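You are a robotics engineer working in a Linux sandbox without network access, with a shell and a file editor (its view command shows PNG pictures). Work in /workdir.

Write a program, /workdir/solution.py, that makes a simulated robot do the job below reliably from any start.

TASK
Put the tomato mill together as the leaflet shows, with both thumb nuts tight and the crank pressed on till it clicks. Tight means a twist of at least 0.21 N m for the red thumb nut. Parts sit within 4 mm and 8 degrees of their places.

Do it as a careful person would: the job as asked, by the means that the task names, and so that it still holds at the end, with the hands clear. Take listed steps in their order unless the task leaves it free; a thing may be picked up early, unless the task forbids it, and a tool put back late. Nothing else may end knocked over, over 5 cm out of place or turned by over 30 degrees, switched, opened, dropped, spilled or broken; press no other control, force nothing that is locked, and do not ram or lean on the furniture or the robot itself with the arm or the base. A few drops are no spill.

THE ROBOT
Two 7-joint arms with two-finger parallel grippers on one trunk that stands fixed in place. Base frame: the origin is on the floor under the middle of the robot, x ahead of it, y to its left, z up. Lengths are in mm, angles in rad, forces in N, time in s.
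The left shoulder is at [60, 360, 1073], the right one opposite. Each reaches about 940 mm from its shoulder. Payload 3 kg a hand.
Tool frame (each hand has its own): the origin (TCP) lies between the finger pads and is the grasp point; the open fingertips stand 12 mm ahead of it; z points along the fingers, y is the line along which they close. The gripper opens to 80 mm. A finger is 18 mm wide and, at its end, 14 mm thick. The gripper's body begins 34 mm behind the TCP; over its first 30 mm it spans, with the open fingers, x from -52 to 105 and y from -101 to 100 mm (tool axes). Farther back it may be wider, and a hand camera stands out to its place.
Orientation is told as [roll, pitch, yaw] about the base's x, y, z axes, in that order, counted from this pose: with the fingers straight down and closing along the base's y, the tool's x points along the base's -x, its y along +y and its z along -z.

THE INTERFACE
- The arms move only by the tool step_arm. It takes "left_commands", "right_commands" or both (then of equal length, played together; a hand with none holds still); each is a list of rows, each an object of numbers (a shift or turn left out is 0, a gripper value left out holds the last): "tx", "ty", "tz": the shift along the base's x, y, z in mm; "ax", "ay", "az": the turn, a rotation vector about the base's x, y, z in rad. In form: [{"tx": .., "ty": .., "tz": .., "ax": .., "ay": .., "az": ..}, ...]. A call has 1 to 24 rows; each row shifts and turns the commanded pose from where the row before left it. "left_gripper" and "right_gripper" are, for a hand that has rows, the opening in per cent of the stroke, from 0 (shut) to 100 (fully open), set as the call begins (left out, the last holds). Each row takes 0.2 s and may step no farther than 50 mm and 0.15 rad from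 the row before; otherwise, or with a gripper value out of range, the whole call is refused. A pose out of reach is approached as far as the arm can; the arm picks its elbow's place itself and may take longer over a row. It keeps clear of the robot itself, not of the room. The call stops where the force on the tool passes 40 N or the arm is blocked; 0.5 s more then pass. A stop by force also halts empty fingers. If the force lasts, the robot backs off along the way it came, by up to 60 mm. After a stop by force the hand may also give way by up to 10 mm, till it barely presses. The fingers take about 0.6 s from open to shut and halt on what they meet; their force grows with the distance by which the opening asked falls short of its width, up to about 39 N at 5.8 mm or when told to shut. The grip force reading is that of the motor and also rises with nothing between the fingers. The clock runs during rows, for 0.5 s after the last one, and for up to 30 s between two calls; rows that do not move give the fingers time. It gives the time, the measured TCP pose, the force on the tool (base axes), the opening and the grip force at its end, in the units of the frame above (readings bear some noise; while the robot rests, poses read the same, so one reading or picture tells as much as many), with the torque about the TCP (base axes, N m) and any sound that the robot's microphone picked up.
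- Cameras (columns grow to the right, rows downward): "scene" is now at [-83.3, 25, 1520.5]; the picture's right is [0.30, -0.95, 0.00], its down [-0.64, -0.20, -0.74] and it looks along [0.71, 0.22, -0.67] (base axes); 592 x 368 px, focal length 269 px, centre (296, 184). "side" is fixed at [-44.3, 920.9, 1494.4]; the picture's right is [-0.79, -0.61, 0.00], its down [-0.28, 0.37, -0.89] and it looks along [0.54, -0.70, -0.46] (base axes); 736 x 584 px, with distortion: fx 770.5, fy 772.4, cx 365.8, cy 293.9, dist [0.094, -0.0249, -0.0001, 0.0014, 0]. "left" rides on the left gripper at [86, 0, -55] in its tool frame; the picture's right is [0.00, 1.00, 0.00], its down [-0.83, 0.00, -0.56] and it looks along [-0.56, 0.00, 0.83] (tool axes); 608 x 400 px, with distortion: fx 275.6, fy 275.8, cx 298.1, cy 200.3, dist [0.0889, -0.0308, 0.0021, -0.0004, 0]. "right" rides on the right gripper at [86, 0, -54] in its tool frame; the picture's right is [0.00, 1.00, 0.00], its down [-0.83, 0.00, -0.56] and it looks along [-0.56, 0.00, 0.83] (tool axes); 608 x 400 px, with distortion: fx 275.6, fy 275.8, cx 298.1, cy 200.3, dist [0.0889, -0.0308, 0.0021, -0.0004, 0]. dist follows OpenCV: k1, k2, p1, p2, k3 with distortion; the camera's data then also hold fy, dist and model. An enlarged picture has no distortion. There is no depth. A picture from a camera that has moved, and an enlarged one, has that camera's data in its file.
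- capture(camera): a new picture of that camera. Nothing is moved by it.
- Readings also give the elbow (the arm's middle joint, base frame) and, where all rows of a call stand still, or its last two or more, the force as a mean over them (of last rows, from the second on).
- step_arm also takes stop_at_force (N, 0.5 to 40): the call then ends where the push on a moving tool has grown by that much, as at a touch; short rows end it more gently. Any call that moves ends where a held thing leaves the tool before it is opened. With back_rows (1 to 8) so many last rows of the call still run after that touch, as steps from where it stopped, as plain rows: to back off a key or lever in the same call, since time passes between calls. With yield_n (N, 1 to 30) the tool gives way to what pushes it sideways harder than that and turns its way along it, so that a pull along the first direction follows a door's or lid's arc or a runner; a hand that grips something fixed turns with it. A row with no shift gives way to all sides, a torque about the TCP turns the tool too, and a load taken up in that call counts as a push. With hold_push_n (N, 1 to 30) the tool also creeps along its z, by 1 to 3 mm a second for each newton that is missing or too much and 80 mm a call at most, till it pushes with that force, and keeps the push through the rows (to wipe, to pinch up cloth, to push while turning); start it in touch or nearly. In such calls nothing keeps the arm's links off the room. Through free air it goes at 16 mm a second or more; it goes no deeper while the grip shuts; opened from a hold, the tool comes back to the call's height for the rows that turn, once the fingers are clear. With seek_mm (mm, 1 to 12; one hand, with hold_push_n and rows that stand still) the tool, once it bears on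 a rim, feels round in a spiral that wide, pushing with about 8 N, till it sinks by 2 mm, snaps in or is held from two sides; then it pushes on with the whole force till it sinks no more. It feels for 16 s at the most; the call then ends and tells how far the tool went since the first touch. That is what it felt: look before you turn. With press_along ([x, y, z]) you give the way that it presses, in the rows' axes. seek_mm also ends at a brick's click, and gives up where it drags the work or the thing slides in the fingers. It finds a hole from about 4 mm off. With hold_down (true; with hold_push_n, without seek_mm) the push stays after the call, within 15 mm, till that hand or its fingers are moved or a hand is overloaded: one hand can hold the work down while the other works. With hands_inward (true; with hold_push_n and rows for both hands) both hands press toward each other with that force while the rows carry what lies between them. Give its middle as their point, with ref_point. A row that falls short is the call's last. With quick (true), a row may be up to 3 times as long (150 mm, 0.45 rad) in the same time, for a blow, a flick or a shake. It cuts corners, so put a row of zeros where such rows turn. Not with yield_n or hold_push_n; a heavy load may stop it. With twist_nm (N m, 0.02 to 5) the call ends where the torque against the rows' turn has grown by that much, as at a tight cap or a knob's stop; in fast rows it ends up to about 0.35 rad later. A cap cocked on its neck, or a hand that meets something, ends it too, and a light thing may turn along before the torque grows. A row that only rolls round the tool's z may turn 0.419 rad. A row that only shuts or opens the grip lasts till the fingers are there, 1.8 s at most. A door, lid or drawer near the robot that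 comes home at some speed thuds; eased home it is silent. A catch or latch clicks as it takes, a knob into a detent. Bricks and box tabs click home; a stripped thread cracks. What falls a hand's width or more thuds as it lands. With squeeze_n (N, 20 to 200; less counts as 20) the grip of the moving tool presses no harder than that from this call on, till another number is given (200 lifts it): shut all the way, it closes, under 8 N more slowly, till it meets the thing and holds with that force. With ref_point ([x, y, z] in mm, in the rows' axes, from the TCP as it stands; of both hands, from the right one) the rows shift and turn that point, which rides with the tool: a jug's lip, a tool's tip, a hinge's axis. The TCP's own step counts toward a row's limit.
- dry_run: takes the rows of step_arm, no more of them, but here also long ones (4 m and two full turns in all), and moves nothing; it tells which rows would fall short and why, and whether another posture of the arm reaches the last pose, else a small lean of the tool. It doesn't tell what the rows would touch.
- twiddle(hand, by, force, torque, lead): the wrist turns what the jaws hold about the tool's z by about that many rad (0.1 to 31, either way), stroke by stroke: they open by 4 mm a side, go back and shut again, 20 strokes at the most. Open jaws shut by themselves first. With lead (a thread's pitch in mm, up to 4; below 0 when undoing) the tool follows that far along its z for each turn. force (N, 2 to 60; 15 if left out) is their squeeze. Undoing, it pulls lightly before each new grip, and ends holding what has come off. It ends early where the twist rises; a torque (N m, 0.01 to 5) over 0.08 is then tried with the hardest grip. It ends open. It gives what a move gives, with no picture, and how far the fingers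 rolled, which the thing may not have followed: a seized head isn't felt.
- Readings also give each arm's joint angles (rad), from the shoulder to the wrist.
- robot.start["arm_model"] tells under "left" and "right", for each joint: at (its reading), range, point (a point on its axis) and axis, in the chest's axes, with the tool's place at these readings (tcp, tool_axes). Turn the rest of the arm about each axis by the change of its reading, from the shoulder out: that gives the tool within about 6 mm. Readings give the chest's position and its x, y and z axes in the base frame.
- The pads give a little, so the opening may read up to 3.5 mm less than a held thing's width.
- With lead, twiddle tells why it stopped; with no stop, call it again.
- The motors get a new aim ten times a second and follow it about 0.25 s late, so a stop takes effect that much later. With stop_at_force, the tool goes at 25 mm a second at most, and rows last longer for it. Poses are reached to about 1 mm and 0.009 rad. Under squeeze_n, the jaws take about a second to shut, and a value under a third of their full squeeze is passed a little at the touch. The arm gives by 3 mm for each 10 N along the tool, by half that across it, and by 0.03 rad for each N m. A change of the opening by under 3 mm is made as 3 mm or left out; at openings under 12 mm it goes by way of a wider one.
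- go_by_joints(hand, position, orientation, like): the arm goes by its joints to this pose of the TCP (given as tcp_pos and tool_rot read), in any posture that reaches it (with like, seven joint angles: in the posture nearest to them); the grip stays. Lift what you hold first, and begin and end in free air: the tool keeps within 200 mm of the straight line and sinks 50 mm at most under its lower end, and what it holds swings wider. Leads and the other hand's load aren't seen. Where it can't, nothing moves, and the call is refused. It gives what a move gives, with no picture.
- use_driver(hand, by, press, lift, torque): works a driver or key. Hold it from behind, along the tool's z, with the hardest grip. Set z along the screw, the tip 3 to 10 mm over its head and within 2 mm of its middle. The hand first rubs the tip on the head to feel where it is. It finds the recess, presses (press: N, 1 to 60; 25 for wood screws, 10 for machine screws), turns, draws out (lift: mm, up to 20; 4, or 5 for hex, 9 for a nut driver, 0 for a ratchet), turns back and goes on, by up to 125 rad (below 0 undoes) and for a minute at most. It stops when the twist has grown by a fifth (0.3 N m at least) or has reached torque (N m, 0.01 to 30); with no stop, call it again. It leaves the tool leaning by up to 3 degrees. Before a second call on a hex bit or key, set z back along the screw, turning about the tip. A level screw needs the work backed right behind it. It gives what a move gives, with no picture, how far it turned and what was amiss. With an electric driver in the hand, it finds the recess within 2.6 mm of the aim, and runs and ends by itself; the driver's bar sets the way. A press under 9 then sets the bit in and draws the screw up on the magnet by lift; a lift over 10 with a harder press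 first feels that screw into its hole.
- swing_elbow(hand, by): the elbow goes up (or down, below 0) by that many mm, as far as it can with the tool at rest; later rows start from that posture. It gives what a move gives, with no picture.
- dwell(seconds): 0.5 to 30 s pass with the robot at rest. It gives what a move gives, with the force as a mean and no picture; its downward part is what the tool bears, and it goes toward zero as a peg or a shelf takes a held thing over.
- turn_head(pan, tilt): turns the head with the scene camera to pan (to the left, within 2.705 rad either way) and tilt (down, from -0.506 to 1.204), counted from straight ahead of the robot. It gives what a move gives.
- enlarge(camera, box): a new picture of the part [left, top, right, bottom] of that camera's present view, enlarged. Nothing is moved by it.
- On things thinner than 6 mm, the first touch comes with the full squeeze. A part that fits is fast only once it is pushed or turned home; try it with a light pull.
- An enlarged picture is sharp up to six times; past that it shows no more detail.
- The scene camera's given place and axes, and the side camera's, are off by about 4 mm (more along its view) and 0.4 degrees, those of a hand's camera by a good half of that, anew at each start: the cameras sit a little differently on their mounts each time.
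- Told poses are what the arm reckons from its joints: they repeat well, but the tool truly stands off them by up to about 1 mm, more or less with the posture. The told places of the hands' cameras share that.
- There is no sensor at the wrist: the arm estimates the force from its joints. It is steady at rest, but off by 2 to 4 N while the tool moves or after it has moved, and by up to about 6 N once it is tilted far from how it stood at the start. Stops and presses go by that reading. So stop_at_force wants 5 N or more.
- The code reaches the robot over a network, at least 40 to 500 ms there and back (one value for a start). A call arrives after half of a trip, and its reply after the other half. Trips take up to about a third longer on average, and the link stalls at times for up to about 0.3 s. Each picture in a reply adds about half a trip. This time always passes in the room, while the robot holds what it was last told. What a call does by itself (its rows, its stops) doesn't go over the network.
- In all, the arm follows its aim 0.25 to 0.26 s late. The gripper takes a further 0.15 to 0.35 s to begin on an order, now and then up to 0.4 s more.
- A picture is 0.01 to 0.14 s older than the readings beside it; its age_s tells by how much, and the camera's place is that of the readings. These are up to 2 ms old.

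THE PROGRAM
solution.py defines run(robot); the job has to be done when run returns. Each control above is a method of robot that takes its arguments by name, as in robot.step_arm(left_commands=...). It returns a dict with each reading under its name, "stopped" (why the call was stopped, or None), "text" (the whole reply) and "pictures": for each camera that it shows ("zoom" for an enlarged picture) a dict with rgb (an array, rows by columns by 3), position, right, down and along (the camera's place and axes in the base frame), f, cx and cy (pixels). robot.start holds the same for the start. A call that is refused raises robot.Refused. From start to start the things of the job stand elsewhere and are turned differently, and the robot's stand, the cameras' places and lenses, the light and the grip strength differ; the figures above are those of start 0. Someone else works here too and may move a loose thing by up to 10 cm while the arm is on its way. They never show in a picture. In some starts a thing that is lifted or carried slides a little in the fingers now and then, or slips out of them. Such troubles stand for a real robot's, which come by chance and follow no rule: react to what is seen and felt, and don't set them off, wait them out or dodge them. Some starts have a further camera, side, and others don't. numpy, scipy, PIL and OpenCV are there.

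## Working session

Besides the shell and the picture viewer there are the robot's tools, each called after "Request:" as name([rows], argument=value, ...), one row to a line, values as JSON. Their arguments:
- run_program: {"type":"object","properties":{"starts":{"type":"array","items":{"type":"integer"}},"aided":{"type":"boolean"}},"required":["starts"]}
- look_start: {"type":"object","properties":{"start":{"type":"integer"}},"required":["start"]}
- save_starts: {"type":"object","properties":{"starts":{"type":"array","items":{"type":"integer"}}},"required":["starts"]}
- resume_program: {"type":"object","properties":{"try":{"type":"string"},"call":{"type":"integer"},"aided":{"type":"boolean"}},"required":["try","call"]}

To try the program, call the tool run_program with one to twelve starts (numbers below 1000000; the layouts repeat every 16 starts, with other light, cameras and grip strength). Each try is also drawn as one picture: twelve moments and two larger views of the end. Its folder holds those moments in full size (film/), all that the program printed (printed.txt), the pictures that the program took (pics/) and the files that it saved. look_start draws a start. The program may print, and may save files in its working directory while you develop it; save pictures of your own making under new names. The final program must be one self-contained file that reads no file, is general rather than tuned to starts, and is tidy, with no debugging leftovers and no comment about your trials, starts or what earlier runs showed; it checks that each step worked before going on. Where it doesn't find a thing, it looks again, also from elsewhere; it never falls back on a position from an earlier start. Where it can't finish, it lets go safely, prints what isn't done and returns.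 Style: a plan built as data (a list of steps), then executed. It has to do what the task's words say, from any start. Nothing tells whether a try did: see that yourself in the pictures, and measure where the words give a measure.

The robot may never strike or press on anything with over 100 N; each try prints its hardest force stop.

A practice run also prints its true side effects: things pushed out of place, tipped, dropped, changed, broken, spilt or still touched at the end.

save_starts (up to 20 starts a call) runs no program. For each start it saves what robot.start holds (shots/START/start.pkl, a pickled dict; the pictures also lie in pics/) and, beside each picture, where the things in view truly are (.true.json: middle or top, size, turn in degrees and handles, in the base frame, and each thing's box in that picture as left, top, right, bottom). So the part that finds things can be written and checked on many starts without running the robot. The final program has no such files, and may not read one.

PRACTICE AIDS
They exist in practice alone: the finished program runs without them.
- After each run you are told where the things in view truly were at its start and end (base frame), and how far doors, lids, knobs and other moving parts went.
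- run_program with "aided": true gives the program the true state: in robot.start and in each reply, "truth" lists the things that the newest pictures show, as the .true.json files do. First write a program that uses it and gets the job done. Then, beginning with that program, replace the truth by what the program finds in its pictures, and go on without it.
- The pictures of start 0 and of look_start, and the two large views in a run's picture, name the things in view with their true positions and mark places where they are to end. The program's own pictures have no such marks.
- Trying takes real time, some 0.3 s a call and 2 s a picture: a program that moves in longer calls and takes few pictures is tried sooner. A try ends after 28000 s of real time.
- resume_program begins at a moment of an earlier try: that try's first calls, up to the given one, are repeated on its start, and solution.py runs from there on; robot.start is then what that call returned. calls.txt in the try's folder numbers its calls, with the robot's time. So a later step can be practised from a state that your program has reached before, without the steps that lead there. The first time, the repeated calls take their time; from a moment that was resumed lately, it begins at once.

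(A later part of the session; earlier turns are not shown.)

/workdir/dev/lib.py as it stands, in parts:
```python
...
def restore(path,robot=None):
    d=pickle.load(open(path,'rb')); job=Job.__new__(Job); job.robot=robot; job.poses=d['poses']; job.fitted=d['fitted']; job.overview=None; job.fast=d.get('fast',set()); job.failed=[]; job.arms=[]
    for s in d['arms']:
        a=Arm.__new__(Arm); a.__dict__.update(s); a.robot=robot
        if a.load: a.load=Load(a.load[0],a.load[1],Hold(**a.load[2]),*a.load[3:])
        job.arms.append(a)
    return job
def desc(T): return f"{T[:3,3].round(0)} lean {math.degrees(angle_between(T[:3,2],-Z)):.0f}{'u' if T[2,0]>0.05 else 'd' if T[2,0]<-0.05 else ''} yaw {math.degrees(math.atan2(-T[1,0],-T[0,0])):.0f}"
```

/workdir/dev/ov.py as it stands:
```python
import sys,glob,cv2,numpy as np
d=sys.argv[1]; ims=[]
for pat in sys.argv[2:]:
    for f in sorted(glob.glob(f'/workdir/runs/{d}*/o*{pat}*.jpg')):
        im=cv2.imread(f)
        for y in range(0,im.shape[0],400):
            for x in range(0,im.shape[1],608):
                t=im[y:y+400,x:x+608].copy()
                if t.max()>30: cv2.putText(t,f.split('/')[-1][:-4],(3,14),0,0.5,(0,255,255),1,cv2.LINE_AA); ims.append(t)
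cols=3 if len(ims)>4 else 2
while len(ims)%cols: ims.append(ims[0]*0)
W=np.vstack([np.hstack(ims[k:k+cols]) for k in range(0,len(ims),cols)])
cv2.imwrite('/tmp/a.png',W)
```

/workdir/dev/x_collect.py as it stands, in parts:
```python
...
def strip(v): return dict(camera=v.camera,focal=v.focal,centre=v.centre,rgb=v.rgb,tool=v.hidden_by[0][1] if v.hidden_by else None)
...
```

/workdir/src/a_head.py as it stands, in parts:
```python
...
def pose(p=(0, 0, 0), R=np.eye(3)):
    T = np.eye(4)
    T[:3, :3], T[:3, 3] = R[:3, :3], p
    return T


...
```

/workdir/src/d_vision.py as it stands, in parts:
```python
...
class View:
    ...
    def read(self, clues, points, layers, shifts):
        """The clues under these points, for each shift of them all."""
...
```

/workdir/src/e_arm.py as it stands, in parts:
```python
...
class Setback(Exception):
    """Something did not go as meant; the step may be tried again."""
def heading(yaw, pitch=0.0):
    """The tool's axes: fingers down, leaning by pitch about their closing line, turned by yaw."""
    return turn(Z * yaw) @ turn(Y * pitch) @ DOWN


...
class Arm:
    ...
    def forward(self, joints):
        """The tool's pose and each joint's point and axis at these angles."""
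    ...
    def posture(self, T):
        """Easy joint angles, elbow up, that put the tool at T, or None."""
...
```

Request:
run_program(starts=[6,7,8,9,10,12,13,14])

```text
start 6: the program ran to its end; ended at 1362 s after 537 calls; force stops 1, the hardest at 40 N; side effects: none; picture: runs/026_start6/film.png
truly, at the start (base frame, mm): tomato mill bowl middle [551.0, -20.0, 829.0], turned -90.0 degrees; sieve disc middle [441.0, 214.0, 763.0], turned -20.0 degrees; mill rotor middle [700.0, 329.0, 803.0], turned 42.0 degrees; short spring middle [696.0, 235.0, 771.0], turned 7.0 degrees; cross bar middle [645.0, -320.0, 764.0], turned -90.0 degrees; bearing bush middle [489.0, 322.0, 761.0], turned -22.0 degrees; red thumb nut middle [535.0, -194.0, 762.0], turned 167.0 degrees; red thumb nut middle [387.0, -203.0, 762.0], turned 10.0 degrees; mill crank middle [381.0, -267.0, 760.0], turned -134.0 degrees; leaflet middle [874.0, -256.0, 873.0], turned -94.0 degrees
truly, at the end (base frame, mm): tomato mill bowl middle [568.0, -89.0, 829.0], turned -126.0 degrees; sieve disc middle [592.0, -107.0, 825.0], turned -60.0 degrees; mill rotor middle [592.0, -108.0, 871.0], turned -135.0 degrees; short spring middle [594.0, -108.0, 871.0], turned -22.0 degrees; cross bar middle [592.0, -107.0, 891.0], turned -126.0 degrees; bearing bush middle [593.0, -107.0, 896.0], turned 29.0 degrees; red thumb nut middle [535.0, -194.0, 762.0], turned 167.0 degrees; red thumb nut middle [387.0, -203.0, 762.0], turned 10.0 degrees; mill crank middle [381.0, -267.0, 760.0], turned -134.0 degrees
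first nut: the right hand did not get there (stopped in row 4 (right hand): the force on the tool passed its limit at 40 N (the readings are from after the stop); the commanded pose is now the measured one)
first nut: no hand can get at the first nut
first nut: no hand can get at the first nut
first nut: no hand can get at the first nut
first nut: no hand can get at the first nut
first nut: no hand can get at the first nut
first nut: no hand can get at the first nut
first nut: no hand can get at the first nut
first nut: no hand can get at the first nut
first nut: no hand can get at the first nut
first nut: no hand can get at the first nut
first nut: no hand can get at the first nut
first nut: no hand can get at the first nut
first nut: no hand can get at the first nut
Not fitted: first nut, second nut, crank
end cpu 568 MB 262

start 7: the program ran to its end; ended at 1730 s after 775 calls; force stops 0; side effects: none; picture: runs/026_start7/film.png
truly, at the start (base frame, mm): tomato mill bowl middle [494.0, 11.0, 829.0], turned -91.0 degrees; sieve disc middle [372.0, 248.0, 763.0], turned 25.0 degrees; mill rotor middle [676.0, 237.0, 793.0], turned 110.0 degrees; short spring middle [394.0, 357.0, 771.0], turned 10.0 degrees; cross bar middle [584.0, -290.0, 764.0], turned -91.0 degrees; bearing bush middle [615.0, 339.0, 761.0], turned 162.0 degrees; red thumb nut middle [498.0, -153.0, 762.0], turned -119.0 degrees; red thumb nut middle [523.0, -239.0, 762.0], turned -177.0 degrees; mill crank middle [438.0, -321.0, 767.0], turned -151.0 degrees; grey prep board middle [488.0, 11.0, 754.0], turned -91.0 degrees
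truly, at the end (base frame, mm): tomato mill bowl middle [499.0, 5.0, 829.0], turned -96.0 degrees; sieve disc middle [528.0, 2.0, 825.0], turned 34.0 degrees; mill rotor middle [528.0, 1.0, 871.0], turned -12.0 degrees; short spring middle [527.0, 2.0, 871.0], turned 98.0 degrees; cross bar middle [527.0, 3.0, 891.0], turned -96.0 degrees; bearing bush middle [527.0, 2.0, 897.0], turned 106.0 degrees; red thumb nut middle [516.0, -107.0, 902.0], turned 65.0 degrees; red thumb nut middle [540.0, 112.0, 902.0], turned 102.0 degrees; mill crank middle [524.0, -31.0, 928.0], turned -96.0 degrees
The mill is put together.
end cpu 159 MB 258

start 8: the program ran to its end; ended at 2136 s after 958 calls; force stops 0; side effects: none; picture: runs/026_start8/film.png
truly, at the start (base frame, mm): tomato mill bowl middle [545.0, 42.0, 829.0], turned -90.0 degrees; sieve disc middle [385.0, 275.0, 763.0], turned -27.0 degrees; mill rotor middle [694.0, 260.0, 798.0], turned 76.0 degrees; short spring middle [688.0, 369.0, 771.0], turned -14.0 degrees; cross bar middle [641.0, -257.0, 764.0], turned -90.0 degrees; bearing bush middle [391.0, 378.0, 761.0], turned 9.0 degrees; red thumb nut middle [450.0, -297.0, 762.0], turned -15.0 degrees; red thumb nut middle [531.0, -266.0, 762.0], turned -34.0 degrees; mill crank middle [430.0, -221.0, 767.0], turned -55.0 degrees; grey prep board middle [539.0, 42.0, 754.0], turned -90.0 degrees
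truly, at the end (base frame, mm): tomato mill bowl middle [543.0, 40.0, 829.0], turned -91.0 degrees; sieve disc middle [572.0, 39.0, 825.0], turned -134.0 degrees; mill rotor middle [572.0, 38.0, 871.0], turned -96.0 degrees; short spring middle [572.0, 37.0, 871.0], turned -26.0 degrees; cross bar middle [573.0, 40.0, 891.0], turned -91.0 degrees; bearing bush middle [572.0, 39.0, 897.0], turned -159.0 degrees; red thumb nut middle [570.0, -71.0, 902.0], turned -111.0 degrees; red thumb nut middle [574.0, 149.0, 902.0], turned -176.0 degrees; mill crank middle [568.0, 6.0, 928.0], turned -97.0 degrees
spring: the spring does not go down
The mill is put together.
end cpu 166 MB 247

start 9: the program ran to its end; ended at 2123 s after 1001 calls; force stops 4, the hardest at 50 N; side effects: none; picture: runs/026_start9/film.png
truly, at the start (base frame, mm): tomato mill bowl middle [525.0, 47.0, 829.0], turned 175.0 degrees; sieve disc middle [491.0, 307.0, 763.0], turned -168.0 degrees; mill rotor middle [697.0, 414.0, 802.0], turned -23.0 degrees; short spring middle [498.0, 411.0, 771.0], turned -64.0 degrees; cross bar middle [677.0, -271.0, 764.0], turned -90.0 degrees; bearing bush middle [688.0, 286.0, 761.0], turned -59.0 degrees; red thumb nut middle [529.0, -339.0, 762.0], turned -102.0 degrees; red thumb nut middle [468.0, -296.0, 762.0], turned 129.0 degrees; mill crank middle [536.0, -194.0, 767.0], turned -36.0 degrees; grey prep board middle [579.0, 30.0, 754.0], turned -90.0 degrees
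truly, at the end (base frame, mm): tomato mill bowl middle [551.0, -257.0, 829.0], turned -179.0 degrees; sieve disc middle [553.0, -285.0, 825.0], turned -166.0 degrees; mill rotor middle [551.0, -285.0, 871.0], turned -177.0 degrees; short spring middle [553.0, -285.0, 872.0], turned -8.0 degrees; cross bar middle [551.0, -286.0, 891.0], turned -179.0 degrees; bearing bush middle [551.0, -285.0, 896.0], turned -22.0 degrees; red thumb nut middle [442.0, -288.0, 902.0], turned 135.0 degrees; red thumb nut middle [661.0, -283.0, 902.0], turned -45.0 degrees; mill crank middle [517.0, -287.0, 927.0], turned -176.0 degrees
crank: the crank has slipped out
crank: the right hand did not get there (stopped in row 3 (right hand): the force on the tool passed its limit at 40 N (the readings are from after the stop); the commanded pose is now the measured one)
Not fitted: crank
end cpu 195 MB 247

start 10: the program ran to its end; ended at 1213 s after 742 calls; force stops 0; side effects: none; picture: runs/026_start10/film.png
truly, at the start (base frame, mm): tomato mill bowl middle [533.0, -29.0, 829.0], turned -88.0 degrees; sieve disc middle [383.0, 347.0, 763.0], turned -74.0 degrees; mill rotor middle [699.0, 269.0, 794.0], turned -125.0 degrees; short spring middle [637.0, 369.0, 771.0], turned 59.0 degrees; cross bar middle [636.0, -326.0, 764.0], turned -88.0 degrees; bearing bush middle [635.0, 133.0, 761.0], turned -177.0 degrees; red thumb nut middle [507.0, -204.0, 762.0], turned -117.0 degrees; red thumb nut middle [554.0, -405.0, 762.0], turned -101.0 degrees; mill crank middle [475.0, -324.0, 767.0], turned 43.0 degrees; grey prep board middle [527.0, -29.0, 754.0], turned -88.0 degrees
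truly, at the end (base frame, mm): tomato mill bowl middle [533.0, -29.0, 829.0], turned -88.0 degrees; sieve disc middle [562.0, -29.0, 825.0], turned 138.0 degrees; mill rotor middle [562.0, -29.0, 871.0], turned -89.0 degrees; short spring middle [637.0, 369.0, 771.0], turned 59.0 degrees; cross bar middle [636.0, -326.0, 764.0], turned -88.0 degrees; bearing bush middle [635.0, 133.0, 761.0], turned -177.0 degrees; red thumb nut middle [507.0, -204.0, 762.0], turned -117.0 degrees; red thumb nut middle [554.0, -405.0, 762.0], turned -101.0 degrees; mill crank middle [475.0, -324.0, 767.0], turned 43.0 degrees
spring: no hand can get at the spring
spring: the spring is not where it was
spring: the spring is not where it was
spring: the spring is not where it was
spring: the spring is not where it was
spring: the spring is not where it was
spring: the spring is not where it was
spring: the spring is not where it was
spring: the spring is not where it was
spring: the spring is not where it was
spring: the spring is not where it was
spring: the spring is not where it was
spring: the spring is not where it was
spring: the spring is not where it was
Not fitted: spring, bar, bush, first nut, second nut, crank
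end cpu 206 MB 259

start 12: the program ran to its end; ended at 2001 s after 865 calls; force stops 0; side effects: none; picture: runs/026_start12/film.png
truly, at the start (base frame, mm): tomato mill bowl middle [501.0, 30.0, 829.0], turned -90.0 degrees; sieve disc middle [394.0, 410.0, 763.0], turned 13.0 degrees; mill rotor middle [395.0, 275.0, 800.0], turned -108.0 degrees; short spring middle [528.0, 432.0, 771.0], turned 42.0 degrees; cross bar middle [595.0, -270.0, 764.0], turned -90.0 degrees; bearing bush middle [587.0, 199.0, 761.0], turned -36.0 degrees; red thumb nut middle [324.0, -82.0, 752.0], turned -22.0 degrees; red thumb nut middle [504.0, -334.0, 762.0], turned 8.0 degrees; mill crank middle [366.0, -275.0, 767.0], turned -177.0 degrees
truly, at the end (base frame, mm): tomato mill bowl middle [506.0, 31.0, 829.0], turned -95.0 degrees; sieve disc middle [534.0, 29.0, 825.0], turned -22.0 degrees; mill rotor middle [534.0, 28.0, 871.0], turned -95.0 degrees; short spring middle [534.0, 28.0, 871.0], turned -2.0 degrees; cross bar middle [534.0, 30.0, 891.0], turned -94.0 degrees; bearing bush middle [534.0, 29.0, 897.0], turned 17.0 degrees; red thumb nut middle [526.0, -81.0, 902.0], turned 148.0 degrees; red thumb nut middle [543.0, 139.0, 902.0], turned -111.0 degrees; mill crank middle [531.0, -4.0, 928.0], turned -95.0 degrees
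rotor: the left hand did not get there (None)
spring: the spring does not go down
The mill is put together.
end cpu 177 MB 259

start 13: the program ran to its end; ended at 1606 s after 626 calls; force stops 0; side effects: none; picture: runs/026_start13/film.png
truly, at the start (base frame, mm): tomato mill bowl middle [551.0, -20.0, 829.0], turned -90.0 degrees; sieve disc middle [399.0, 282.0, 763.0], turned 63.0 degrees; mill rotor middle [710.0, 337.0, 797.0], turned -162.0 degrees; short spring middle [584.0, 390.0, 771.0], turned -141.0 degrees; cross bar middle [645.0, -320.0, 764.0], turned -90.0 degrees; bearing bush middle [344.0, 165.0, 747.0], turned -177.0 degrees; red thumb nut middle [573.0, -210.0, 762.0], turned 135.0 degrees; red thumb nut middle [387.0, -199.0, 762.0], turned -171.0 degrees; mill crank middle [466.0, -370.0, 767.0], turned -54.0 degrees; grey prep board middle [545.0, -20.0, 754.0], turned -90.0 degrees
truly, at the end (base frame, mm): tomato mill bowl middle [550.0, -22.0, 829.0], turned -91.0 degrees; sieve disc middle [579.0, -22.0, 825.0], turned 167.0 degrees; mill rotor middle [579.0, -24.0, 871.0], turned -94.0 degrees; short spring middle [580.0, -23.0, 871.0], turned 0.0 degrees; cross bar middle [579.0, -23.0, 891.0], turned -91.0 degrees; bearing bush middle [580.0, -24.0, 897.0], turned 26.0 degrees; red thumb nut middle [577.0, -132.0, 902.0], turned -58.0 degrees; red thumb nut middle [580.0, 88.0, 902.0], turned -43.0 degrees; mill crank middle [578.0, -58.0, 928.0], turned -93.0 degrees
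The mill is put together.
end cpu 127 MB 259

start 14: the program ran to its end; ended at 819 s after 413 calls; force stops 0; side effects: none; picture: runs/026_start14/film.png
truly, at the start (base frame, mm): tomato mill bowl middle [637.0, -74.0, 829.0], turned -89.0 degrees; sieve disc middle [547.0, 149.0, 763.0], turned 3.0 degrees; mill rotor middle [682.0, 314.0, 801.0], turned -44.0 degrees; short spring middle [641.0, 83.0, 771.0], turned -139.0 degrees; cross bar middle [738.0, -372.0, 764.0], turned -89.0 degrees; bearing bush middle [506.0, 333.0, 761.0], turned 65.0 degrees; red thumb nut middle [483.0, -249.0, 762.0], turned 105.0 degrees; red thumb nut middle [662.0, -406.0, 762.0], turned 137.0 degrees; mill crank middle [667.0, -322.0, 767.0], turned 26.0 degrees
truly, at the end (base frame, mm): tomato mill bowl middle [637.0, -74.0, 829.0], turned -89.0 degrees; sieve disc middle [665.0, -74.0, 825.0], turned 71.0 degrees; mill rotor middle [665.0, -75.0, 871.0], turned -88.0 degrees; short spring middle [665.0, -73.0, 871.0], turned -155.0 degrees; cross bar middle [666.0, -74.0, 891.0], turned -89.0 degrees; bearing bush middle [506.0, 333.0, 761.0], turned 65.0 degrees; red thumb nut middle [483.0, -249.0, 762.0], turned 105.0 degrees; red thumb nut middle [662.0, -406.0, 762.0], turned 137.0 degrees; mill crank middle [667.0, -322.0, 767.0], turned 26.0 degrees
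bar: no hand can get at the bar
bar: no hand can get at the bar
bar: no hand can get at the bar
bar: no hand can get at the bar
bar: no hand can get at the bar
bar: no hand can get at the bar
bar: no hand can get at the bar
bar: no hand can get at the bar
bar: no hand can get at the bar
bar: no hand can get at the bar
bar: no hand can get at the bar
bar: no hand can get at the bar
bar: no hand can get at the bar
Not fitted: bar, bush, first nut, second nut, crank
end cpu 194 MB 260
```

```bash
cd /workdir; echo "== 6"; awk '/STEP first nut/{f=1} f' runs/026_start6/log.txt | cut -c1-200 | head -12; n=$(grep -m1 "did not get there" runs/026_start6/log.txt | tr -d '[]' | awk '{print $1}'); awk -v n=$n '$1>n-5 && $1<=n+1' runs/026_start6/all.txt | cut -c1-200; echo "== 9";  awk '/STEP crank/{f=1} f' runs/026_start9/log.txt | grep -v "mark 0" | cut -c1-200 | head -44
```

```text
== 6
[364] STEP first nut
[369]   id 0.75 nut [ 535.  -193.8  754.1] tilt 0.0 yaw 112.8
[369] MOVE first nut right c0.4 ask 0 [ 535. -194.  770.] lean 0 yaw 60 -> FIT [579.  92. 910.] lean 0 yaw -157 0.9s
[374]   id 0.79 bowl [579.7 -19.7 754.4] tilt 0.1 yaw -89.9
[382]    mark 0.64 n1 d [-0.11  1.12  1.54] r [ 0.02  0.07 -0.01]
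[382]    mark 0.62 n1 d [ 0.63 -2.14  2.2 ] r [-0.04 -0.02  0.01]
[382]    mark 0.58 n1 d [ 1.84 -0.23  1.96] r [ 0.02 -0.02  0.  ]
[382]    TOP bowl [579.99  89.69 905.75] d [ 0.2  -0.68  0.25]
[386]    * step_arm [] right [534.6, -193.2, 871.2] F [1.1, 0.2, 1.0] M [-0.03, 0.07, -0.29] gap 46.1 {'stopped': 'the force on the tool passed its limit at 40 N (the readings are from after the stop)
[386] SETBACK Setback('the right hand did not get there (stopped in row 4 (right hand): the force on the tool passed its limit at 40 N (the readings are from after the stop); the commanded pose is now
[392]   id 0.07 bowl [567.1 -32.7 752. ] tilt 6.4 yaw -102.5
[419]   id 0.69 bowl [ 590.1 -105.   754.6] tilt 0.6 yaw -125.7
383 step_arm right 5 [0 0 0] {'right_gripper': 57.0} [579.5, 90.6, 937.6] [0.002, 0.0, -2.74] F [0.9, -0.1, 1.1] gap 46.1 None 
384 step_arm right 1 [ 0.   0.  14.5] {} [579.7, 90.3, 952.2] [0.002, 0.0, -2.74] F [0.9, -0.4, -1.2] gap 46.1 None 
385 go_by_joints right 0 [0 0 0] {} [534.5, -193.8, 952.0] [-0.004, -0.002, 1.042] F [0.7, 1.4, -0.1] gap 46.1 None 
386 step_arm right 4 [   0.     0.  -137.4] {} [534.6, -193.2, 871.2] [-0.002, 0.0, 1.045] F [1.1, 0.2, 1.0] gap 46.1 stopped in row 4 (right hand): the force on the tool passed its limit at 40 N (the
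387 step_arm right 3 [ 0.   0.  80.8] {} [535.2, -193.5, 951.4] [0.0, 0.002, 1.045] F [0.6, 1.4, -1.0] gap 46.1 None 
== 9
[584] STEP crank
[590]   id 0.77 crank [ 524.7 -157.5  763.4] tilt 81.9 yaw -36.2
[590] MOVE crank right c4.2 ask 35 [ 556. -222.  770.] lean 47u yaw -126 -> relay t0 [ 500. -308.  790.] lean 35d yaw 150 1.1s
[594]    confirm 0.82 n1 d [-1.24 -0.72 -0.05] r [ 0.27  0.21 -0.03]
[604]    * go_by_joints [] right [543.7, -214.9, 983.2] F [0.8, 2.2, 1.6] M [-0.21, 0.17, 0.15] gap 0.0 {'stopped': 'the held thing left the tool; the commanded pose is now the measured one', 'heard':
[604] SETBACK Setback('the crank has slipped out')
[609]   id 0.73 bowl [517.9  13.3 754.7] tilt 0.1 yaw 172.4
[609] STEP crank
[638]   id 0.79 crank [ 580.  -224.   764.5] tilt 82.6 yaw -166.8
[638] MOVE crank right c4.6 ask 40 [ 526. -271.  769.] lean 43u yaw -77 -> relay t5 [ 530. -254.  791.] lean 35d yaw 150 1.0s
[643]    confirm 0.84 n1 d [-0.17 -1.01 -0.03] r [-0.05 -0.1   0.05]
[653]    * step_arm ['stop_at_force'] right [528.8, -253.3, 789.9] F [-0.4, 1.3, 2.0] M [-0.21, 0.11, 0.23] gap 23.7 {'stopped': 'the force on the tool changed by as much as was asked; the commanded p
[653]    release crank [-24.2 322.2   1.8] tilt 5.0 yaw -109.2 F [-0.4  1.3  2. ] gap 23.7
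[655] STEP crank
[660]   id 0.69 crank [ 501.4 -309.5  752.6] tilt 0.0 yaw 62.5
[660] MOVE crank right c0.7 ask 0 [ 501. -309.  769.] lean 0 yaw 62 -> FIT [518.  13. 922.] lean 0 yaw 172 0.3s
[665]   id 0.81 bowl [520.6  14.4 754.2] tilt 0.1 yaw 172.3
[672]    TOP rotor [520.03  13.5  920.38] d [-1.19  0.7  -1.21]
[676]    confirm 0.77 n1 d [-0.18  0.35  0.42] r [ 0.59 -0.33 -0.  ]
[688]    sight_load 0.71 n1 d [-0.69  0.01 -0.75] r [-0.04  2.53 -1.02]
[688]    sight_load 0.71 n1 d [-0.68  0.   -0.76] r [-0.01  2.65 -1.05]
[689]    confirm 0.79 n1 d [0.56 0.09 0.19] r [0.01 0.01 0.02]
[691]    * step_arm ['stop_at_force'] right [521.0, 13.8, 936.4] F [0.6, 1.4, 1.0] M [-0.36, 0.04, 0.21] gap 21.3 {'stopped': 'the force on the tool changed by as much as was asked; the commanded pose
[692]    * step_arm ['hold_push_n', 'seek_mm'] right [519.5, 16.3, 922.7] F [-0.2, 1.7, 0.9] M [-0.25, 0.13, 0.14] gap 21.3 {'stopped': 'it sank and bears again, or is held from two sides; the command
[692]    release crank [  1.8  -2.  153. ] tilt 0.5 yaw 0.7 F [-0.2  1.7  0.9] gap 21.3
[693]    * step_arm ['hold_push_n'] right [520.4, 16.0, 921.5] F [-3.1, -4.7, 24.2] M [-0.27, 0.12, 0.11] gap 21.3 {'stopped': None, 'heard': 'snap'}
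[700]   id 0.80 bowl [520.9  14.4 754.3] tilt 0.1 yaw 172.4
[700] STEP crank
[705]   id 0.64 crank [515.5  13.5 905.4] tilt 0.0 yaw 171.9
[705] MOVE crank right c0.8 ask 0 [516.  14. 919.] lean 0 yaw -8 -> relay t0 [ 546. -280.  769.] lean 0 yaw -0 2.6s
[709]    confirm 0.66 n1 d [ 0.9   0.87 -0.45] r [ 0.13 -0.76  0.76]
[720]    * step_arm [] right [549.3, -280.8, 918.7] F [-0.1, -0.4, -7.2] M [-0.13, 0.07, 0.32] gap 21.6 {'stopped': 'the force on the tool passed its limit at 40 N (the readings are from after the sto
[720] SETBACK Setback('the right hand did not get there (stopped in row 3 (right hand): the force on the tool passed its limit at 40 N (the readings are from after the stop); the commanded pose is now
[721]    * step_arm [] right [551.8, -282.1, 917.3] F [-2.2, -0.9, -2.6] M [-0.22, -0.07, 0.15] gap 21.6 {'stopped': 'the force on the tool passed its limit at 50 N (the readings are from after the st
[722]    * step_arm [] right [552.2, -282.8, 917.2] F [-0.6, 0.2, -4.7] M [-0.13, 0.14, 0.21] gap 21.6 {'stopped': 'the force on the tool passed its limit at 40 N (the readings are from after the stop
[723]    * step_arm [] right [553.4, -283.5, 917.4] F [-3.2, -1.7, -3.1] M [-0.25, 0.22, 0.13] gap 21.6 {'stopped': 'the force on the tool passed its limit at 42 N (the readings are from after the sto
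[724]    * step_arm ['stop_at_force'] right [553.2, -283.8, 917.7] F [-1.1, -0.5, -6.6] M [-0.24, -0.04, 0.06] gap 21.6 {'stopped': 'the force on the tool changed by as much as was asked; the commande
[724]    release crank [-72.5 291.1 148.9] tilt 0.9 yaw 7.1 F [-1.1 -0.5 -6.6] gap 21.6
[731]   id 0.09 bowl [494.   10.3 774.8] tilt 5.6 yaw 20.8
[759]   id 0.69 bowl [ 553.1 -286.6  754.6] tilt 0.2 yaw -178.9
[759] STEP crank
[763]   id 0.66 crank [ 550.9 -286.1  906.2] tilt 2.9 yaw -177.5
[766]    confirm 0.67 n1 d [-0.21  0.06  0.13] r [ 0.09 -0.34 -0.07]
[771]    release crank [  1.9  -0.6 151.8] tilt 2.8 yaw 1.0 F [-1.1  0.2  3.1] gap 21.6
```

```bash
cd /workdir && echo "== 10"; grep -E "id .* spring" runs/026_start10/log.txt | head -3; awk '/STEP spring/{f=1} f' runs/026_start10/log.txt | cut -c1-200 | head -14; echo "== 14";  awk '/STEP bar/{f=1} f' runs/026_start14/log.txt | grep -v "mark 0" | cut -c1-200 | head -24; for s in 8 12; do echo == $s; grep -B12 -A3 "SETBACK" runs/026_start$s/log.txt | grep -v "mark 0"| cut -c1-220; done
```

```text
== 10
[301]   id 0.35 spring [328.2 -82.7 740.1] tilt 89.6 yaw 2.9
[309]   id 0.36 spring [325.7 -30.5 741.1] tilt 74.3 yaw 104.5
[413]   id 0.37 spring [327.6 -32.5 733.3] tilt 75.2 yaw 96.5
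[406] STEP spring
[413]   id 0.37 spring [327.6 -32.5 733.3] tilt 75.2 yaw 96.5
[413] SETBACK Setback('no hand can get at the spring')
[418]   id 0.82 bowl [561.9 -28.  753.1] tilt 0.3 yaw -88.3
[418] STEP spring
[425]   id 0.35 spring [313.5 -33.9 735.3] tilt 82.0 yaw 129.7
[455]   id 0.57 spring [320.2 187.2 762.8] tilt 91.2 yaw -27.8
[455] MOVE spring left c3.5 ask 40 [320. 224. 762.] lean 51u yaw 90 -> relay t5 [454. 198. 792.] lean 35d yaw -150 2.8s
[460]    confirm 0.25 n1 d [ 4.41 -0.01  0.06] r [ 0.04 -0.03 -0.31]
[460] SETBACK Setback('the spring is not where it was')
[466]   id 0.82 bowl [562.2 -27.8 753.2] tilt 0.3 yaw -88.3
[466] STEP spring
[473]   id 0.51 spring [319.8 215.8 763.1] tilt 75.3 yaw -139.7
[473] MOVE spring left c1.8 ask 25 [319. 180. 772.] lean 50u yaw -91 -> FIT [563. -28. 890.] lean 25d yaw -117 1.0s
== 14
[253] STEP bar
[257]   id 0.86 bar [ 737.1 -373.3  760.5] tilt 0.0 yaw 91.1
[257] MOVE bar right c0.0 ask 0 [ 737. -373.  769.] lean 0 yaw 91 -> FIT [665. -74. 898.] lean 0 yaw 91 0.1s
[261]   id 0.71 bowl [665.  -75.4 753.1] tilt 0.4 yaw -88.9
[274]    TOP rotor [664.75 -74.98 920.06] d [-0.26  0.85  0.88]
[274]    TOP bowl [663.81  35.81 904.07] d [0.31 0.5  0.34]
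[274]    TOP bowl [ 668.31 -184.96  904.69] d [0.44 0.09 0.16]
[279]    confirm 0.93 n1 d [-0.12  0.93  0.53] r [0.06 0.   0.08]
[291]    sight_load 0.76 n1 d [ 0.12  0.07 -0.21] r [-0.02  0.33 -0.1 ]
[291]    sight_load 0.76 n1 d [ 0.18  0.08 -0.32] r [-0.04  0.15 -0.12]
[292]    confirm 0.76 n1 d [ 0.34  0.17 -0.1 ] r [ 0.01 -0.01  0.  ]
[304]    release bar [ -0.1   0.3 135.9] tilt 0.3 yaw -179.9 F [ 0.6  1.2 -1.8] gap 25.8
[306] STEP bar
[312]   id 0.84 bar [669.6 -74.3 879.5] tilt 0.0 yaw 91.3
[312] SETBACK Setback('no hand can get at the bar')
[316]   id 0.64 bowl [665.1 -75.  753. ] tilt 0.3 yaw -88.8
[316] STEP bar
[320]   id 0.83 bar [669.6 -73.9 879.5] tilt 0.0 yaw 91.2
[320] SETBACK Setback('no hand can get at the bar')
[324]   id 0.64 bowl [665.1 -75.4 753.3] tilt 0.4 yaw -88.7
[324] STEP bar
[328]   id 0.82 bar [669.9 -74.2 879.1] tilt 0.0 yaw 91.2
[328] SETBACK Setback('no hand can get at the bar')
[332]   id 0.65 bowl [664.8 -75.4 753.3] tilt 0.4 yaw -88.6
== 8
[525] MOVE spring left c0.7 ask 0 [443. 242. 790.] lean 0 yaw -60 -> FIT [573.  40. 893.] lean 0 yaw 5 1.3s
[530]   id 0.74 bowl [572.6  40.5 754.4] tilt 0.2 yaw -90.0
[537]    TOP rotor [573.2   40.39 922.2 ] d [ 0.06 -0.14  0.29]
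[541]    confirm 0.75 n1 d [ 0.1  -1.11  0.26] r [-0.08 -0.16 -0.17]
[553]    sight_load 0.62 n1 d [ 0.54 -0.11  2.34] r [-0.32 -3.27 -0.07]
[553]    sight_load 0.60 n1 d [ 0.22 -0.05  2.35] r [-0.08 -2.4  -0.02]
[554]    confirm 0.72 n1 d [ 0.51  0.92 -0.23] r [-0.02  0.04  0.01]
[560]    * step_arm ['stop_at_force'] left [573.5, 40.2, 957.8] F [-1.1, 0.7, 1.0] M [-0.09, -0.02, -0.08] gap 15.2 {'stopped': 'the force on the tool changed by as much as was asked; the commanded pose now lies on the '
[561]    * step_arm ['hold_push_n', 'seek_mm'] left [576.1, 40.1, 957.8] F [-1.1, 0.9, 7.3] M [-0.02, 0.31, -0.08] gap 15.2 {'stopped': None, 'the left tool went since the first touch': [1.9, 0.0, -0.1]}
[561] SETBACK Setback('the spring does not go down')
[565]    release spring [-201.  -129.4   -2.1] tilt 0.1 yaw -169.5 F [-0.9  1.   2.1] gap 15.2
[573]   id 0.76 bowl [572.8  40.2 754.3] tilt 0.1 yaw -90.0
[573] STEP spring
== 12
[142]    release disc [ 0.2  0.3 83.7] tilt 0.1 yaw 150.1 F [ 0.2  0.  -0.2] gap 21.4
[144] STEP disc
[149]   id 0.79 disc [528.7  27.9 815. ] tilt 0.0 yaw -0.2
[149] FITTED disc [ 0.1 -0.3 -1.1] tilt 0.1 yaw 90.2
[149] STEP rotor
[153]   id 0.84 rotor [413.7 268.7 756.2] tilt 24.9 yaw -107.9
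[153] MOVE rotor left c1.4 ask 5 [381. 278. 829.] lean 20u yaw 164 -> FIT [529.  28. 901.] lean 5d yaw -178 9.8s
[157]   id 0.73 bowl [528.7  28.1 754.2] tilt 0.1 yaw -90.4
[166]    TOP disc [528.49  27.9  835.12] d [-0.12 -0.01  2.03]
[170] SETBACK Setback('the left hand did not get there (None)')
[175]   id 0.73 bowl [528.8  28.  754.2] tilt 0.2 yaw -90.3
[175] STEP rotor
[179]   id 0.83 rotor [413.7 268.4 755.9] tilt 24.8 yaw -107.9
--
[289] MOVE spring left c0.6 ask 0 [431. 259. 790.] lean 0 yaw 60 -> FIT [529.  28. 893.] lean 0 yaw 163 1.4s
[294]   id 0.72 bowl [528.8  28.1 754.3] tilt 0.1 yaw -90.3
[303]    TOP rotor [527.62  28.01 921.54] d [-0.28 -0.08  0.25]
[307]    confirm 0.69 n1 d [-0.99  1.54  0.2 ] r [-0.22 -0.28 -0.07]
[318]    sight_load 0.72 n1 d [-1.58  0.14 -0.2 ] r [-0.01 -1.27  0.01]
[318]    sight_load 0.71 n1 d [-1.51  0.19 -0.28] r [ 0.23 -1.28  0.03]
[319]    confirm 0.70 n1 d [-0.11  0.07  0.1 ] r [-0.02 -0.01 -0.02]
[325]    * step_arm ['stop_at_force'] left [529.3, 27.3, 956.5] F [0.7, 0.7, 1.8] M [-0.01, 0.04, 0.12] gap 15.9 {'stopped': 'the force on the tool changed by as much as was asked; the commanded pose now lies on the '}
[326]    * step_arm ['hold_push_n', 'seek_mm'] left [531.2, 26.1, 956.4] F [-0.1, 1.2, 10.1] M [0.14, -0.09, 0.13] gap 15.9 {'stopped': None, 'the left tool went since the first touch': [1.7, -1.3, -0.5]}
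[326] SETBACK Setback('the spring does not go down')
[330]    release spring [-231.9  -99.7   -1.2] tilt 0.2 yaw 17.2 F [ 0.1 -0.7  1. ] gap 15.9
[338]   id 0.72 bowl [529.   28.  754.3] tilt 0.1 yaw -90.3
[338] STEP spring
```

```bash
cd /workdir && cat > dev/ev.py <<'E'
import sys,glob,re
for d in sorted(sum((glob.glob(f'/workdir/runs/{p}*') for p in sys.argv[1:]),[])):
    out=[];step=''
    for l in open(d+'/log.txt'):
        n=l.split(']')[0][1:]
        if ' STEP ' in l: step=l.split('STEP ')[1].strip()
        if 'seek_mm' in l: out.append(f'{n}:seek({step})')
        if 'HOP' in l: out.append(f'{n}:hop({step})')
        if 'SETBACK' in l: out.append(f'{n}:'+l.split("Setback('")[-1][4:34].strip("')\n"))
        if 'relay' in l: out.append(f'r({step})')
    print(d.split('/')[-1],' '.join(out)[:420])
E
python3 dev/ev.py 026; grep -h "sight_load" -A0 runs/026_start*/log.txt >/dev/null; for s in 6 7 8 9 12 13 14; do awk '/STEP/{s=$3} /confirm/&&s=="spring"{print} /sight_load/&&s=="spring"&&!(k++%2){print} /MOVE spring/{print}' runs/026_start$s/log.txt | cut -c1-120; done | head -60; ls runs/026_start8/o0553* runs/026_start9/o07* runs/026_start10/*id_spring* | head -20
```

```text
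026_start10 413:and can get at the spring r(spring) 460:spring is not where it was 490:spring is not where it was r(spring) 507:spring is not where it was r(spring) 525:spring is not where it was r(spring) 543:spring is not where it was r(spring) 559:spring is not where it was r(spring) 604:spring is not where it was r(spring) 620:spring is not where it was 647:spring is not where it was r(spring) 663:spring is not where it was 
026_start12 170:left hand did not get there (N r(spring) 326:seek(spring) 326:spring does not go down r(spring) r(spring) 626:seek(bush) 755:seek(second nut) r(crank)
026_start13 r(bush) r(bush) 389:seek(bush) r(crank)
026_start14 312:and can get at the bar 320:and can get at the bar 328:and can get at the bar 336:and can get at the bar 344:and can get at the bar 352:and can get at the bar 360:and can get at the bar 368:and can get at the bar 376:and can get at the bar 384:and can get at the bar 392:and can get at the bar 400:and can get at the bar 408:and can get at the bar
026_start6 357:seek(bush) 386:right hand did not get there ( 424:and can get at the first nut 433:and can get at the first nut 442:and can get at the first nut 451:and can get at the first nut 460:and can get at the first nut 469:and can get at the first nut 478:and can get at the first nut 487:and can get at the first nut 496:and can get at the first nut 505:and can get at the first nut 514:and can get at the first nut 523:and
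026_start7 232:seek(rotor) r(spring) 456:seek(bush) r(second nut) 615:seek(second nut) r(crank)
026_start8 r(spring) r(spring) r(spring) r(spring) r(spring) 561:seek(spring) 561:spring does not go down 725:seek(bush) r(crank)
026_start9 351:seek(bush) r(bush) r(crank) 604:crank has slipped out r(crank) 692:seek(crank) r(crank) 720:right hand did not get there (
[208] MOVE spring left c0.5 ask 5 [697. 236. 790.] lean 5d yaw -90 -> FIT [580. -18. 894.] lean 5d yaw -74 1.2s
[224]    confirm 0.83 n1 d [-1.97 -0.33  0.3 ] r [ 0.06 -0.1  -0.12]
[236]    sight_load 0.65 n1 d [-0.74 -0.24 -0.78] r [ 0.06  0.47 -0.02]
[237]    confirm 0.70 n1 d [-0.63 -0.58  0.01] r [-0.01  0.01 -0.  ]
[244] MOVE spring left c1.0 ask 0 [393. 357. 792.] lean 0 yaw -150 -> FIT [522.  10. 893.] lean 0 yaw -106 1.3s
[260]    confirm 0.81 n1 d [-0.76  0.23 -0.72] r [-0.12  0.22  0.22]
[272]    sight_load 0.80 n1 d [ 0.98  0.05 -0.03] r [ 0.78 -0.4  -0.08]
[273]    confirm 0.74 n1 d [-0.6  -0.41 -0.  ] r [-0.03 -0.03 -0.01]
[286] MOVE spring left c1.0 ask 0 [520.   9. 892.] lean 0 yaw -135 -> relay t0 [427. 243. 789.] lean 0 yaw -90 1.3s
[289]    confirm 0.73 n1 d [-0.3   0.43 -0.64] r [-0.41  0.33  0.16]
[308] MOVE spring left c0.6 ask 0 [426. 244. 792.] lean 0 yaw -135 -> FIT [522.  10. 893.] lean 0 yaw -130 1.2s
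[324]    confirm 0.75 n1 d [-0.73  0.04 -0.66] r [-0.28  0.32 -0.19]
[336]    sight_load 0.64 n1 d [-0.32 -0.01  0.52] r [0.59 1.8  0.04]
[337]    confirm 0.72 n1 d [-0.55  0.58  0.1 ] r [-0.03 -0.05 -0.02]
[199] MOVE spring left c0.4 ask 0 [687. 368. 792.] lean 0 yaw -150 -> FIT [573.  40. 893.] lean 0 yaw 164 1.4s
[217]    confirm 0.76 n1 d [-0.83 -1.03 -0.63] r [-0.22  0.62  0.28]
[228]    sight_load 0.75 n1 d [1.35 0.18 0.46] r [ 0.16 -0.34 -0.03]
[229]    confirm 0.73 n1 d [-0.45  0.51  0.07] r [-0.03 -0.01 -0.03]
[243] MOVE spring left c0.9 ask 0 [574.  39. 893.] lean 0 yaw -75 -> relay t0 [443. 242. 791.] lean 0 yaw 60 1.2s
[246]    confirm 0.81 n1 d [-0.15 -0.27 -0.85] r [-0.92 -0.16  0.02]
[265] MOVE spring left c0.7 ask 0 [442. 240. 792.] lean 0 yaw 60 -> FIT [573.  40. 893.] lean 0 yaw 171 1.3s
[281]    confirm 0.75 n1 d [-0.4   1.08 -0.62] r [ 0.3  -0.42  0.17]
[293]    sight_load 0.72 n1 d [-1.79  0.16  1.12] r [-0.45 -1.53 -0.03]
[294]    confirm 0.74 n1 d [-0.59  0.11  0.07] r [-0.02 -0.01 -0.03]
[308] MOVE spring left c0.9 ask 0 [575.  40. 893.] lean 0 yaw -105 -> relay t0 [443. 242. 791.] lean 0 yaw 60 1.2s
[311]    confirm 0.79 n1 d [-0.27 -0.48 -0.7 ] r [-0.65  0.08  0.22]
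[330] MOVE spring left c0.7 ask 0 [442. 240. 792.] lean 0 yaw 180 -> FIT [573.  40. 893.] lean 0 yaw 22 1.4s
[346]    confirm 0.75 n1 d [-0.96 -0.44 -0.87] r [0.01 0.68 0.16]
[357]    sight_load 0.68 n1 d [0.77 0.22 0.9 ] r [ 0.03 -0.08 -0.02]
[358]    confirm 0.76 n1 d [ 0.38  1.68 -0.06] r [-0.02  0.03  0.03]
[372] MOVE spring left c1.0 ask 0 [572.  40. 892.] lean 0 yaw -135 -> relay t0 [443. 242. 791.] lean 0 yaw 60 1.2s
[375]    confirm 0.75 n1 d [-1.06 -1.19 -0.44] r [-1.44  1.52  0.47]
[394] MOVE spring left c0.7 ask 0 [441. 239. 792.] lean 0 yaw -135 -> FIT [573.  40. 893.] lean 0 yaw -56 1.4s
[410]    confirm 0.72 n1 d [-0.69 -1.13 -0.51] r [-0.26  0.44 -0.24]
[420]    sight_load 0.79 n1 d [1.16 0.12 0.77] r [-0.47 -0.26  0.05]
[421]    confirm 0.76 n1 d [0.91 0.18 0.31] r [-0.    0.02  0.03]
[435] MOVE spring left c0.8 ask 0 [572.  40. 893.] lean 0 yaw 45 -> relay t0 [443. 242. 791.] lean 0 yaw 60 1.2s
[439]    confirm 0.79 n1 d [-0.5   0.56 -0.8 ] r [ 0.39 -0.53  0.8 ]
[458] MOVE spring left c0.7 ask 0 [444. 243. 790.] lean 0 yaw -90 -> FIT [573.  40. 893.] lean 0 yaw 167 1.5s
[476]    confirm 0.80 n1 d [-0.77 -1.77  0.48] r [-0.11  0.07 -0.08]
[488]    sight_load 0.71 n1 d [ 0.9   0.26 -0.32] r [ 0.51 -1.28  0.05]
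[489]    confirm 0.77 n1 d [-0.63  0.17  0.2 ] r [-0.03 -0.03 -0.03]
[503] MOVE spring left c1.0 ask 0 [574.  39. 892.] lean 0 yaw -15 -> relay t0 [443. 242. 791.] lean 0 yaw 60 1.2s
[506]    confirm 0.79 n1 d [ 0.61  0.28 -0.62] r [-0.48 -0.74  0.12]
[525] MOVE spring left c0.7 ask 0 [443. 242. 790.] lean 0 yaw -60 -> FIT [573.  40. 893.] lean 0 yaw 5 1.3s
[541]    confirm 0.75 n1 d [ 0.1  -1.11  0.26] r [-0.08 -0.16 -0.17]
[553]    sight_load 0.62 n1 d [ 0.54 -0.11  2.34] r [-0.32 -3.27 -0.07]
[554]    confirm 0.72 n1 d [ 0.51  0.92 -0.23] r [-0.02  0.04  0.01]
[578] MOVE spring left c0.7 ask 0 [441. 242. 790.] lean 0 yaw -15 -> FIT [573.  40. 893.] lean 0 yaw -167 1.3s
[594]    confirm 0.75 n1 d [0.3  0.02 0.02] r [-0.13 -0.07 -0.19]
[605]    sight_load 0.71 n1 d [ 0.16  0.17 -0.89] r [ 0.54 -0.32  0.05]
[606]    confirm 0.79 n1 d [-0.43 -0.02 -0.12] r [-0.02  0.   -0.02]
[205] MOVE spring left c0.5 ask 0 [499. 410. 790.] lean 0 yaw -150 -> FIT [522.  17. 893.] lean 0 yaw -86 1.2s
[221]    confirm 0.71 n1 d [-2.5  -1.72  0.11] r [ 0.52  0.29 -0.26]
[232]    sight_load 0.76 n1 d [ 0.96  0.02 -0.12] r [-0.52 -1.43 -0.04]
[233]    confirm 0.70 n1 d [ 0.52 -0.11  0.22] r [-0.02  0.    0.03]
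[225] MOVE spring left c0.3 ask 0 [527. 431. 792.] lean 0 yaw 45 -> FIT [529.  28. 893.] lean 0 yaw -122 1.2s
[241]    confirm 0.64 n1 d [ 0.52  0.74 -0.57] r [ 0.07 -0.52  0.08]
[252]    sight_load 0.68 n1 d [-0.6   0.22  0.03] r [ 0.34 -0.51 -0.  ]
[253]    confirm 0.68 n1 d [ 0.35 -0.29  0.11] r [-0.02 -0.03  0.01]
runs/026_start10/o0301_17_id_spring.jpg
runs/026_start10/o0309_18_id_spring.jpg
runs/026_start10/o0413_30_id_spring.jpg
runs/026_start10/o0425_31_id_spring.jpg
runs/026_start10/o0556_40_id_spring.jpg
runs/026_start10/o0572_42_id_spring.jpg
runs/026_start10/o0601_43_id_spring.jpg
runs/026_start10/o0617_45_id_spring.jpg
runs/026_start10/o0632_47_id_spring.jpg
runs/026_start10/o0659_52_id_spring.jpg
runs/026_start10/o0675_54_id_spring.jpg
runs/026_start8/o0553_56_sight_load.jpg
runs/026_start8/o0553_57_sight_load.jpg
runs/026_start9/o0709_74_confirm.jpg
runs/026_start9/o0731_75_id_bowl.jpg
runs/026_start9/o0766_76_confirm.jpg
runs/026_start9/o0789_77_confirm.jpg
```

```bash
cd /workdir && python3 dev/ov.py 026_start8 0541 0553_*_sight 0554 >/dev/null; cp /tmp/a.png /tmp/b.png; grep -E "id .*(spring|bush|rotor)" runs/026_start10/log.txt | head -22; cat > /tmp/t.py <<'E'
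exec(open('/workdir/dev/lib.py').read())
j=restore('runs/026_start6/cp_364_first_nut.pkl'); arm=j.arms[1]
a=pose((579.7,90.3,952.2),heading(-2.74)); b=pose((534.5,-193.8,952),heading(1.042)); qa,qb=arm.posture(a),arm.posture(b); print(qa,qb)
for q in np.linspace(qa,qb,9): print(desc(arm.forward(q)[0]))
E
timeout 100 python3 /tmp/t.py; sed -n 380,388p runs/026_start6/calls.txt
```

```text
[291]   id 0.20 rotor [630.  121.5 737.1] tilt 24.7 yaw 115.1
[295]   id 0.79 rotor [684.4 254.8 749.6] tilt 24.9 yaw -124.0
[301]   id 0.35 spring [328.2 -82.7 740.1] tilt 89.6 yaw 2.9
[309]   id 0.36 spring [325.7 -30.5 741.1] tilt 74.3 yaw 104.5
[318]   id 0.85 bush [633.5 133.  754.7] tilt 0.0 yaw 121.6
[362]   id 0.80 rotor [684.3 254.5 749.5] tilt 24.9 yaw -124.0
[406]   id 0.86 rotor [561.6 -28.6 821.8] tilt 0.0 yaw -88.7
[413]   id 0.37 spring [327.6 -32.5 733.3] tilt 75.2 yaw 96.5
[425]   id 0.35 spring [313.5 -33.9 735.3] tilt 82.0 yaw 129.7
[455]   id 0.57 spring [320.2 187.2 762.8] tilt 91.2 yaw -27.8
[473]   id 0.51 spring [319.8 215.8 763.1] tilt 75.3 yaw -139.7
[503]   id 0.54 spring [319.3 212.9 769.7] tilt 87.7 yaw -171.8
[520]   id 0.55 spring [319.1 210.  770.1] tilt 89.3 yaw -178.0
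[538]   id 0.54 spring [319.4 207.9 769.5] tilt 89.6 yaw -179.2
[556]   id 0.37 spring [334.3 197.8 783.3] tilt 89.2 yaw -21.9
[572]   id 0.35 spring [331.5 198.  789.3] tilt 85.0 yaw -19.6
[601]   id 0.47 spring [318.3 333.3 777.1] tilt 93.1 yaw -6.4
[617]   id 0.42 spring [278.4 335.5 781.3] tilt 82.6 yaw -17.4
[632]   id 0.39 spring [277.6 338.9 779. ] tilt 74.7 yaw 3.8
[659]   id 0.41 spring [307.  319.1 793.5] tilt 91.3 yaw -3.2
[675]   id 0.43 spring [278.4 355.8 799.2] tilt 77.5 yaw 21.0
[703]   id 0.54 spring [268.7 367.6 802.7] tilt 87.1 yaw 19.7
[ 0.74  0.54 -0.03  1.61  0.02  0.99 -2.84] [ 0.28  0.04  0.06  2.36 -0.    0.74 -0.7 ]
[580.  90. 952.] lean 0 yaw -157
[585.  53. 955.] lean 0 yaw -175
[588.  15. 958.] lean 0 yaw 167
[586. -22. 959.] lean 1 yaw 149
[582. -58. 960.] lean 1 yaw 131
[574. -94. 959.] lean 1 yaw 113
[ 564. -128.  958.] lean 0 yaw 95
[ 550. -162.  955.] lean 0 yaw 78
[ 534. -194.  952.] lean 0 yaw 60
380 681.5 s enlarge
381 686.3 s step_arm
382 686.5 s enlarge
383 688.9 s step_arm
384 689.8 s step_arm
385 693.0 s go_by_joints
386 694.5 s step_arm
387 695.7 s step_arm
388 697.8 s go_by_joints
```

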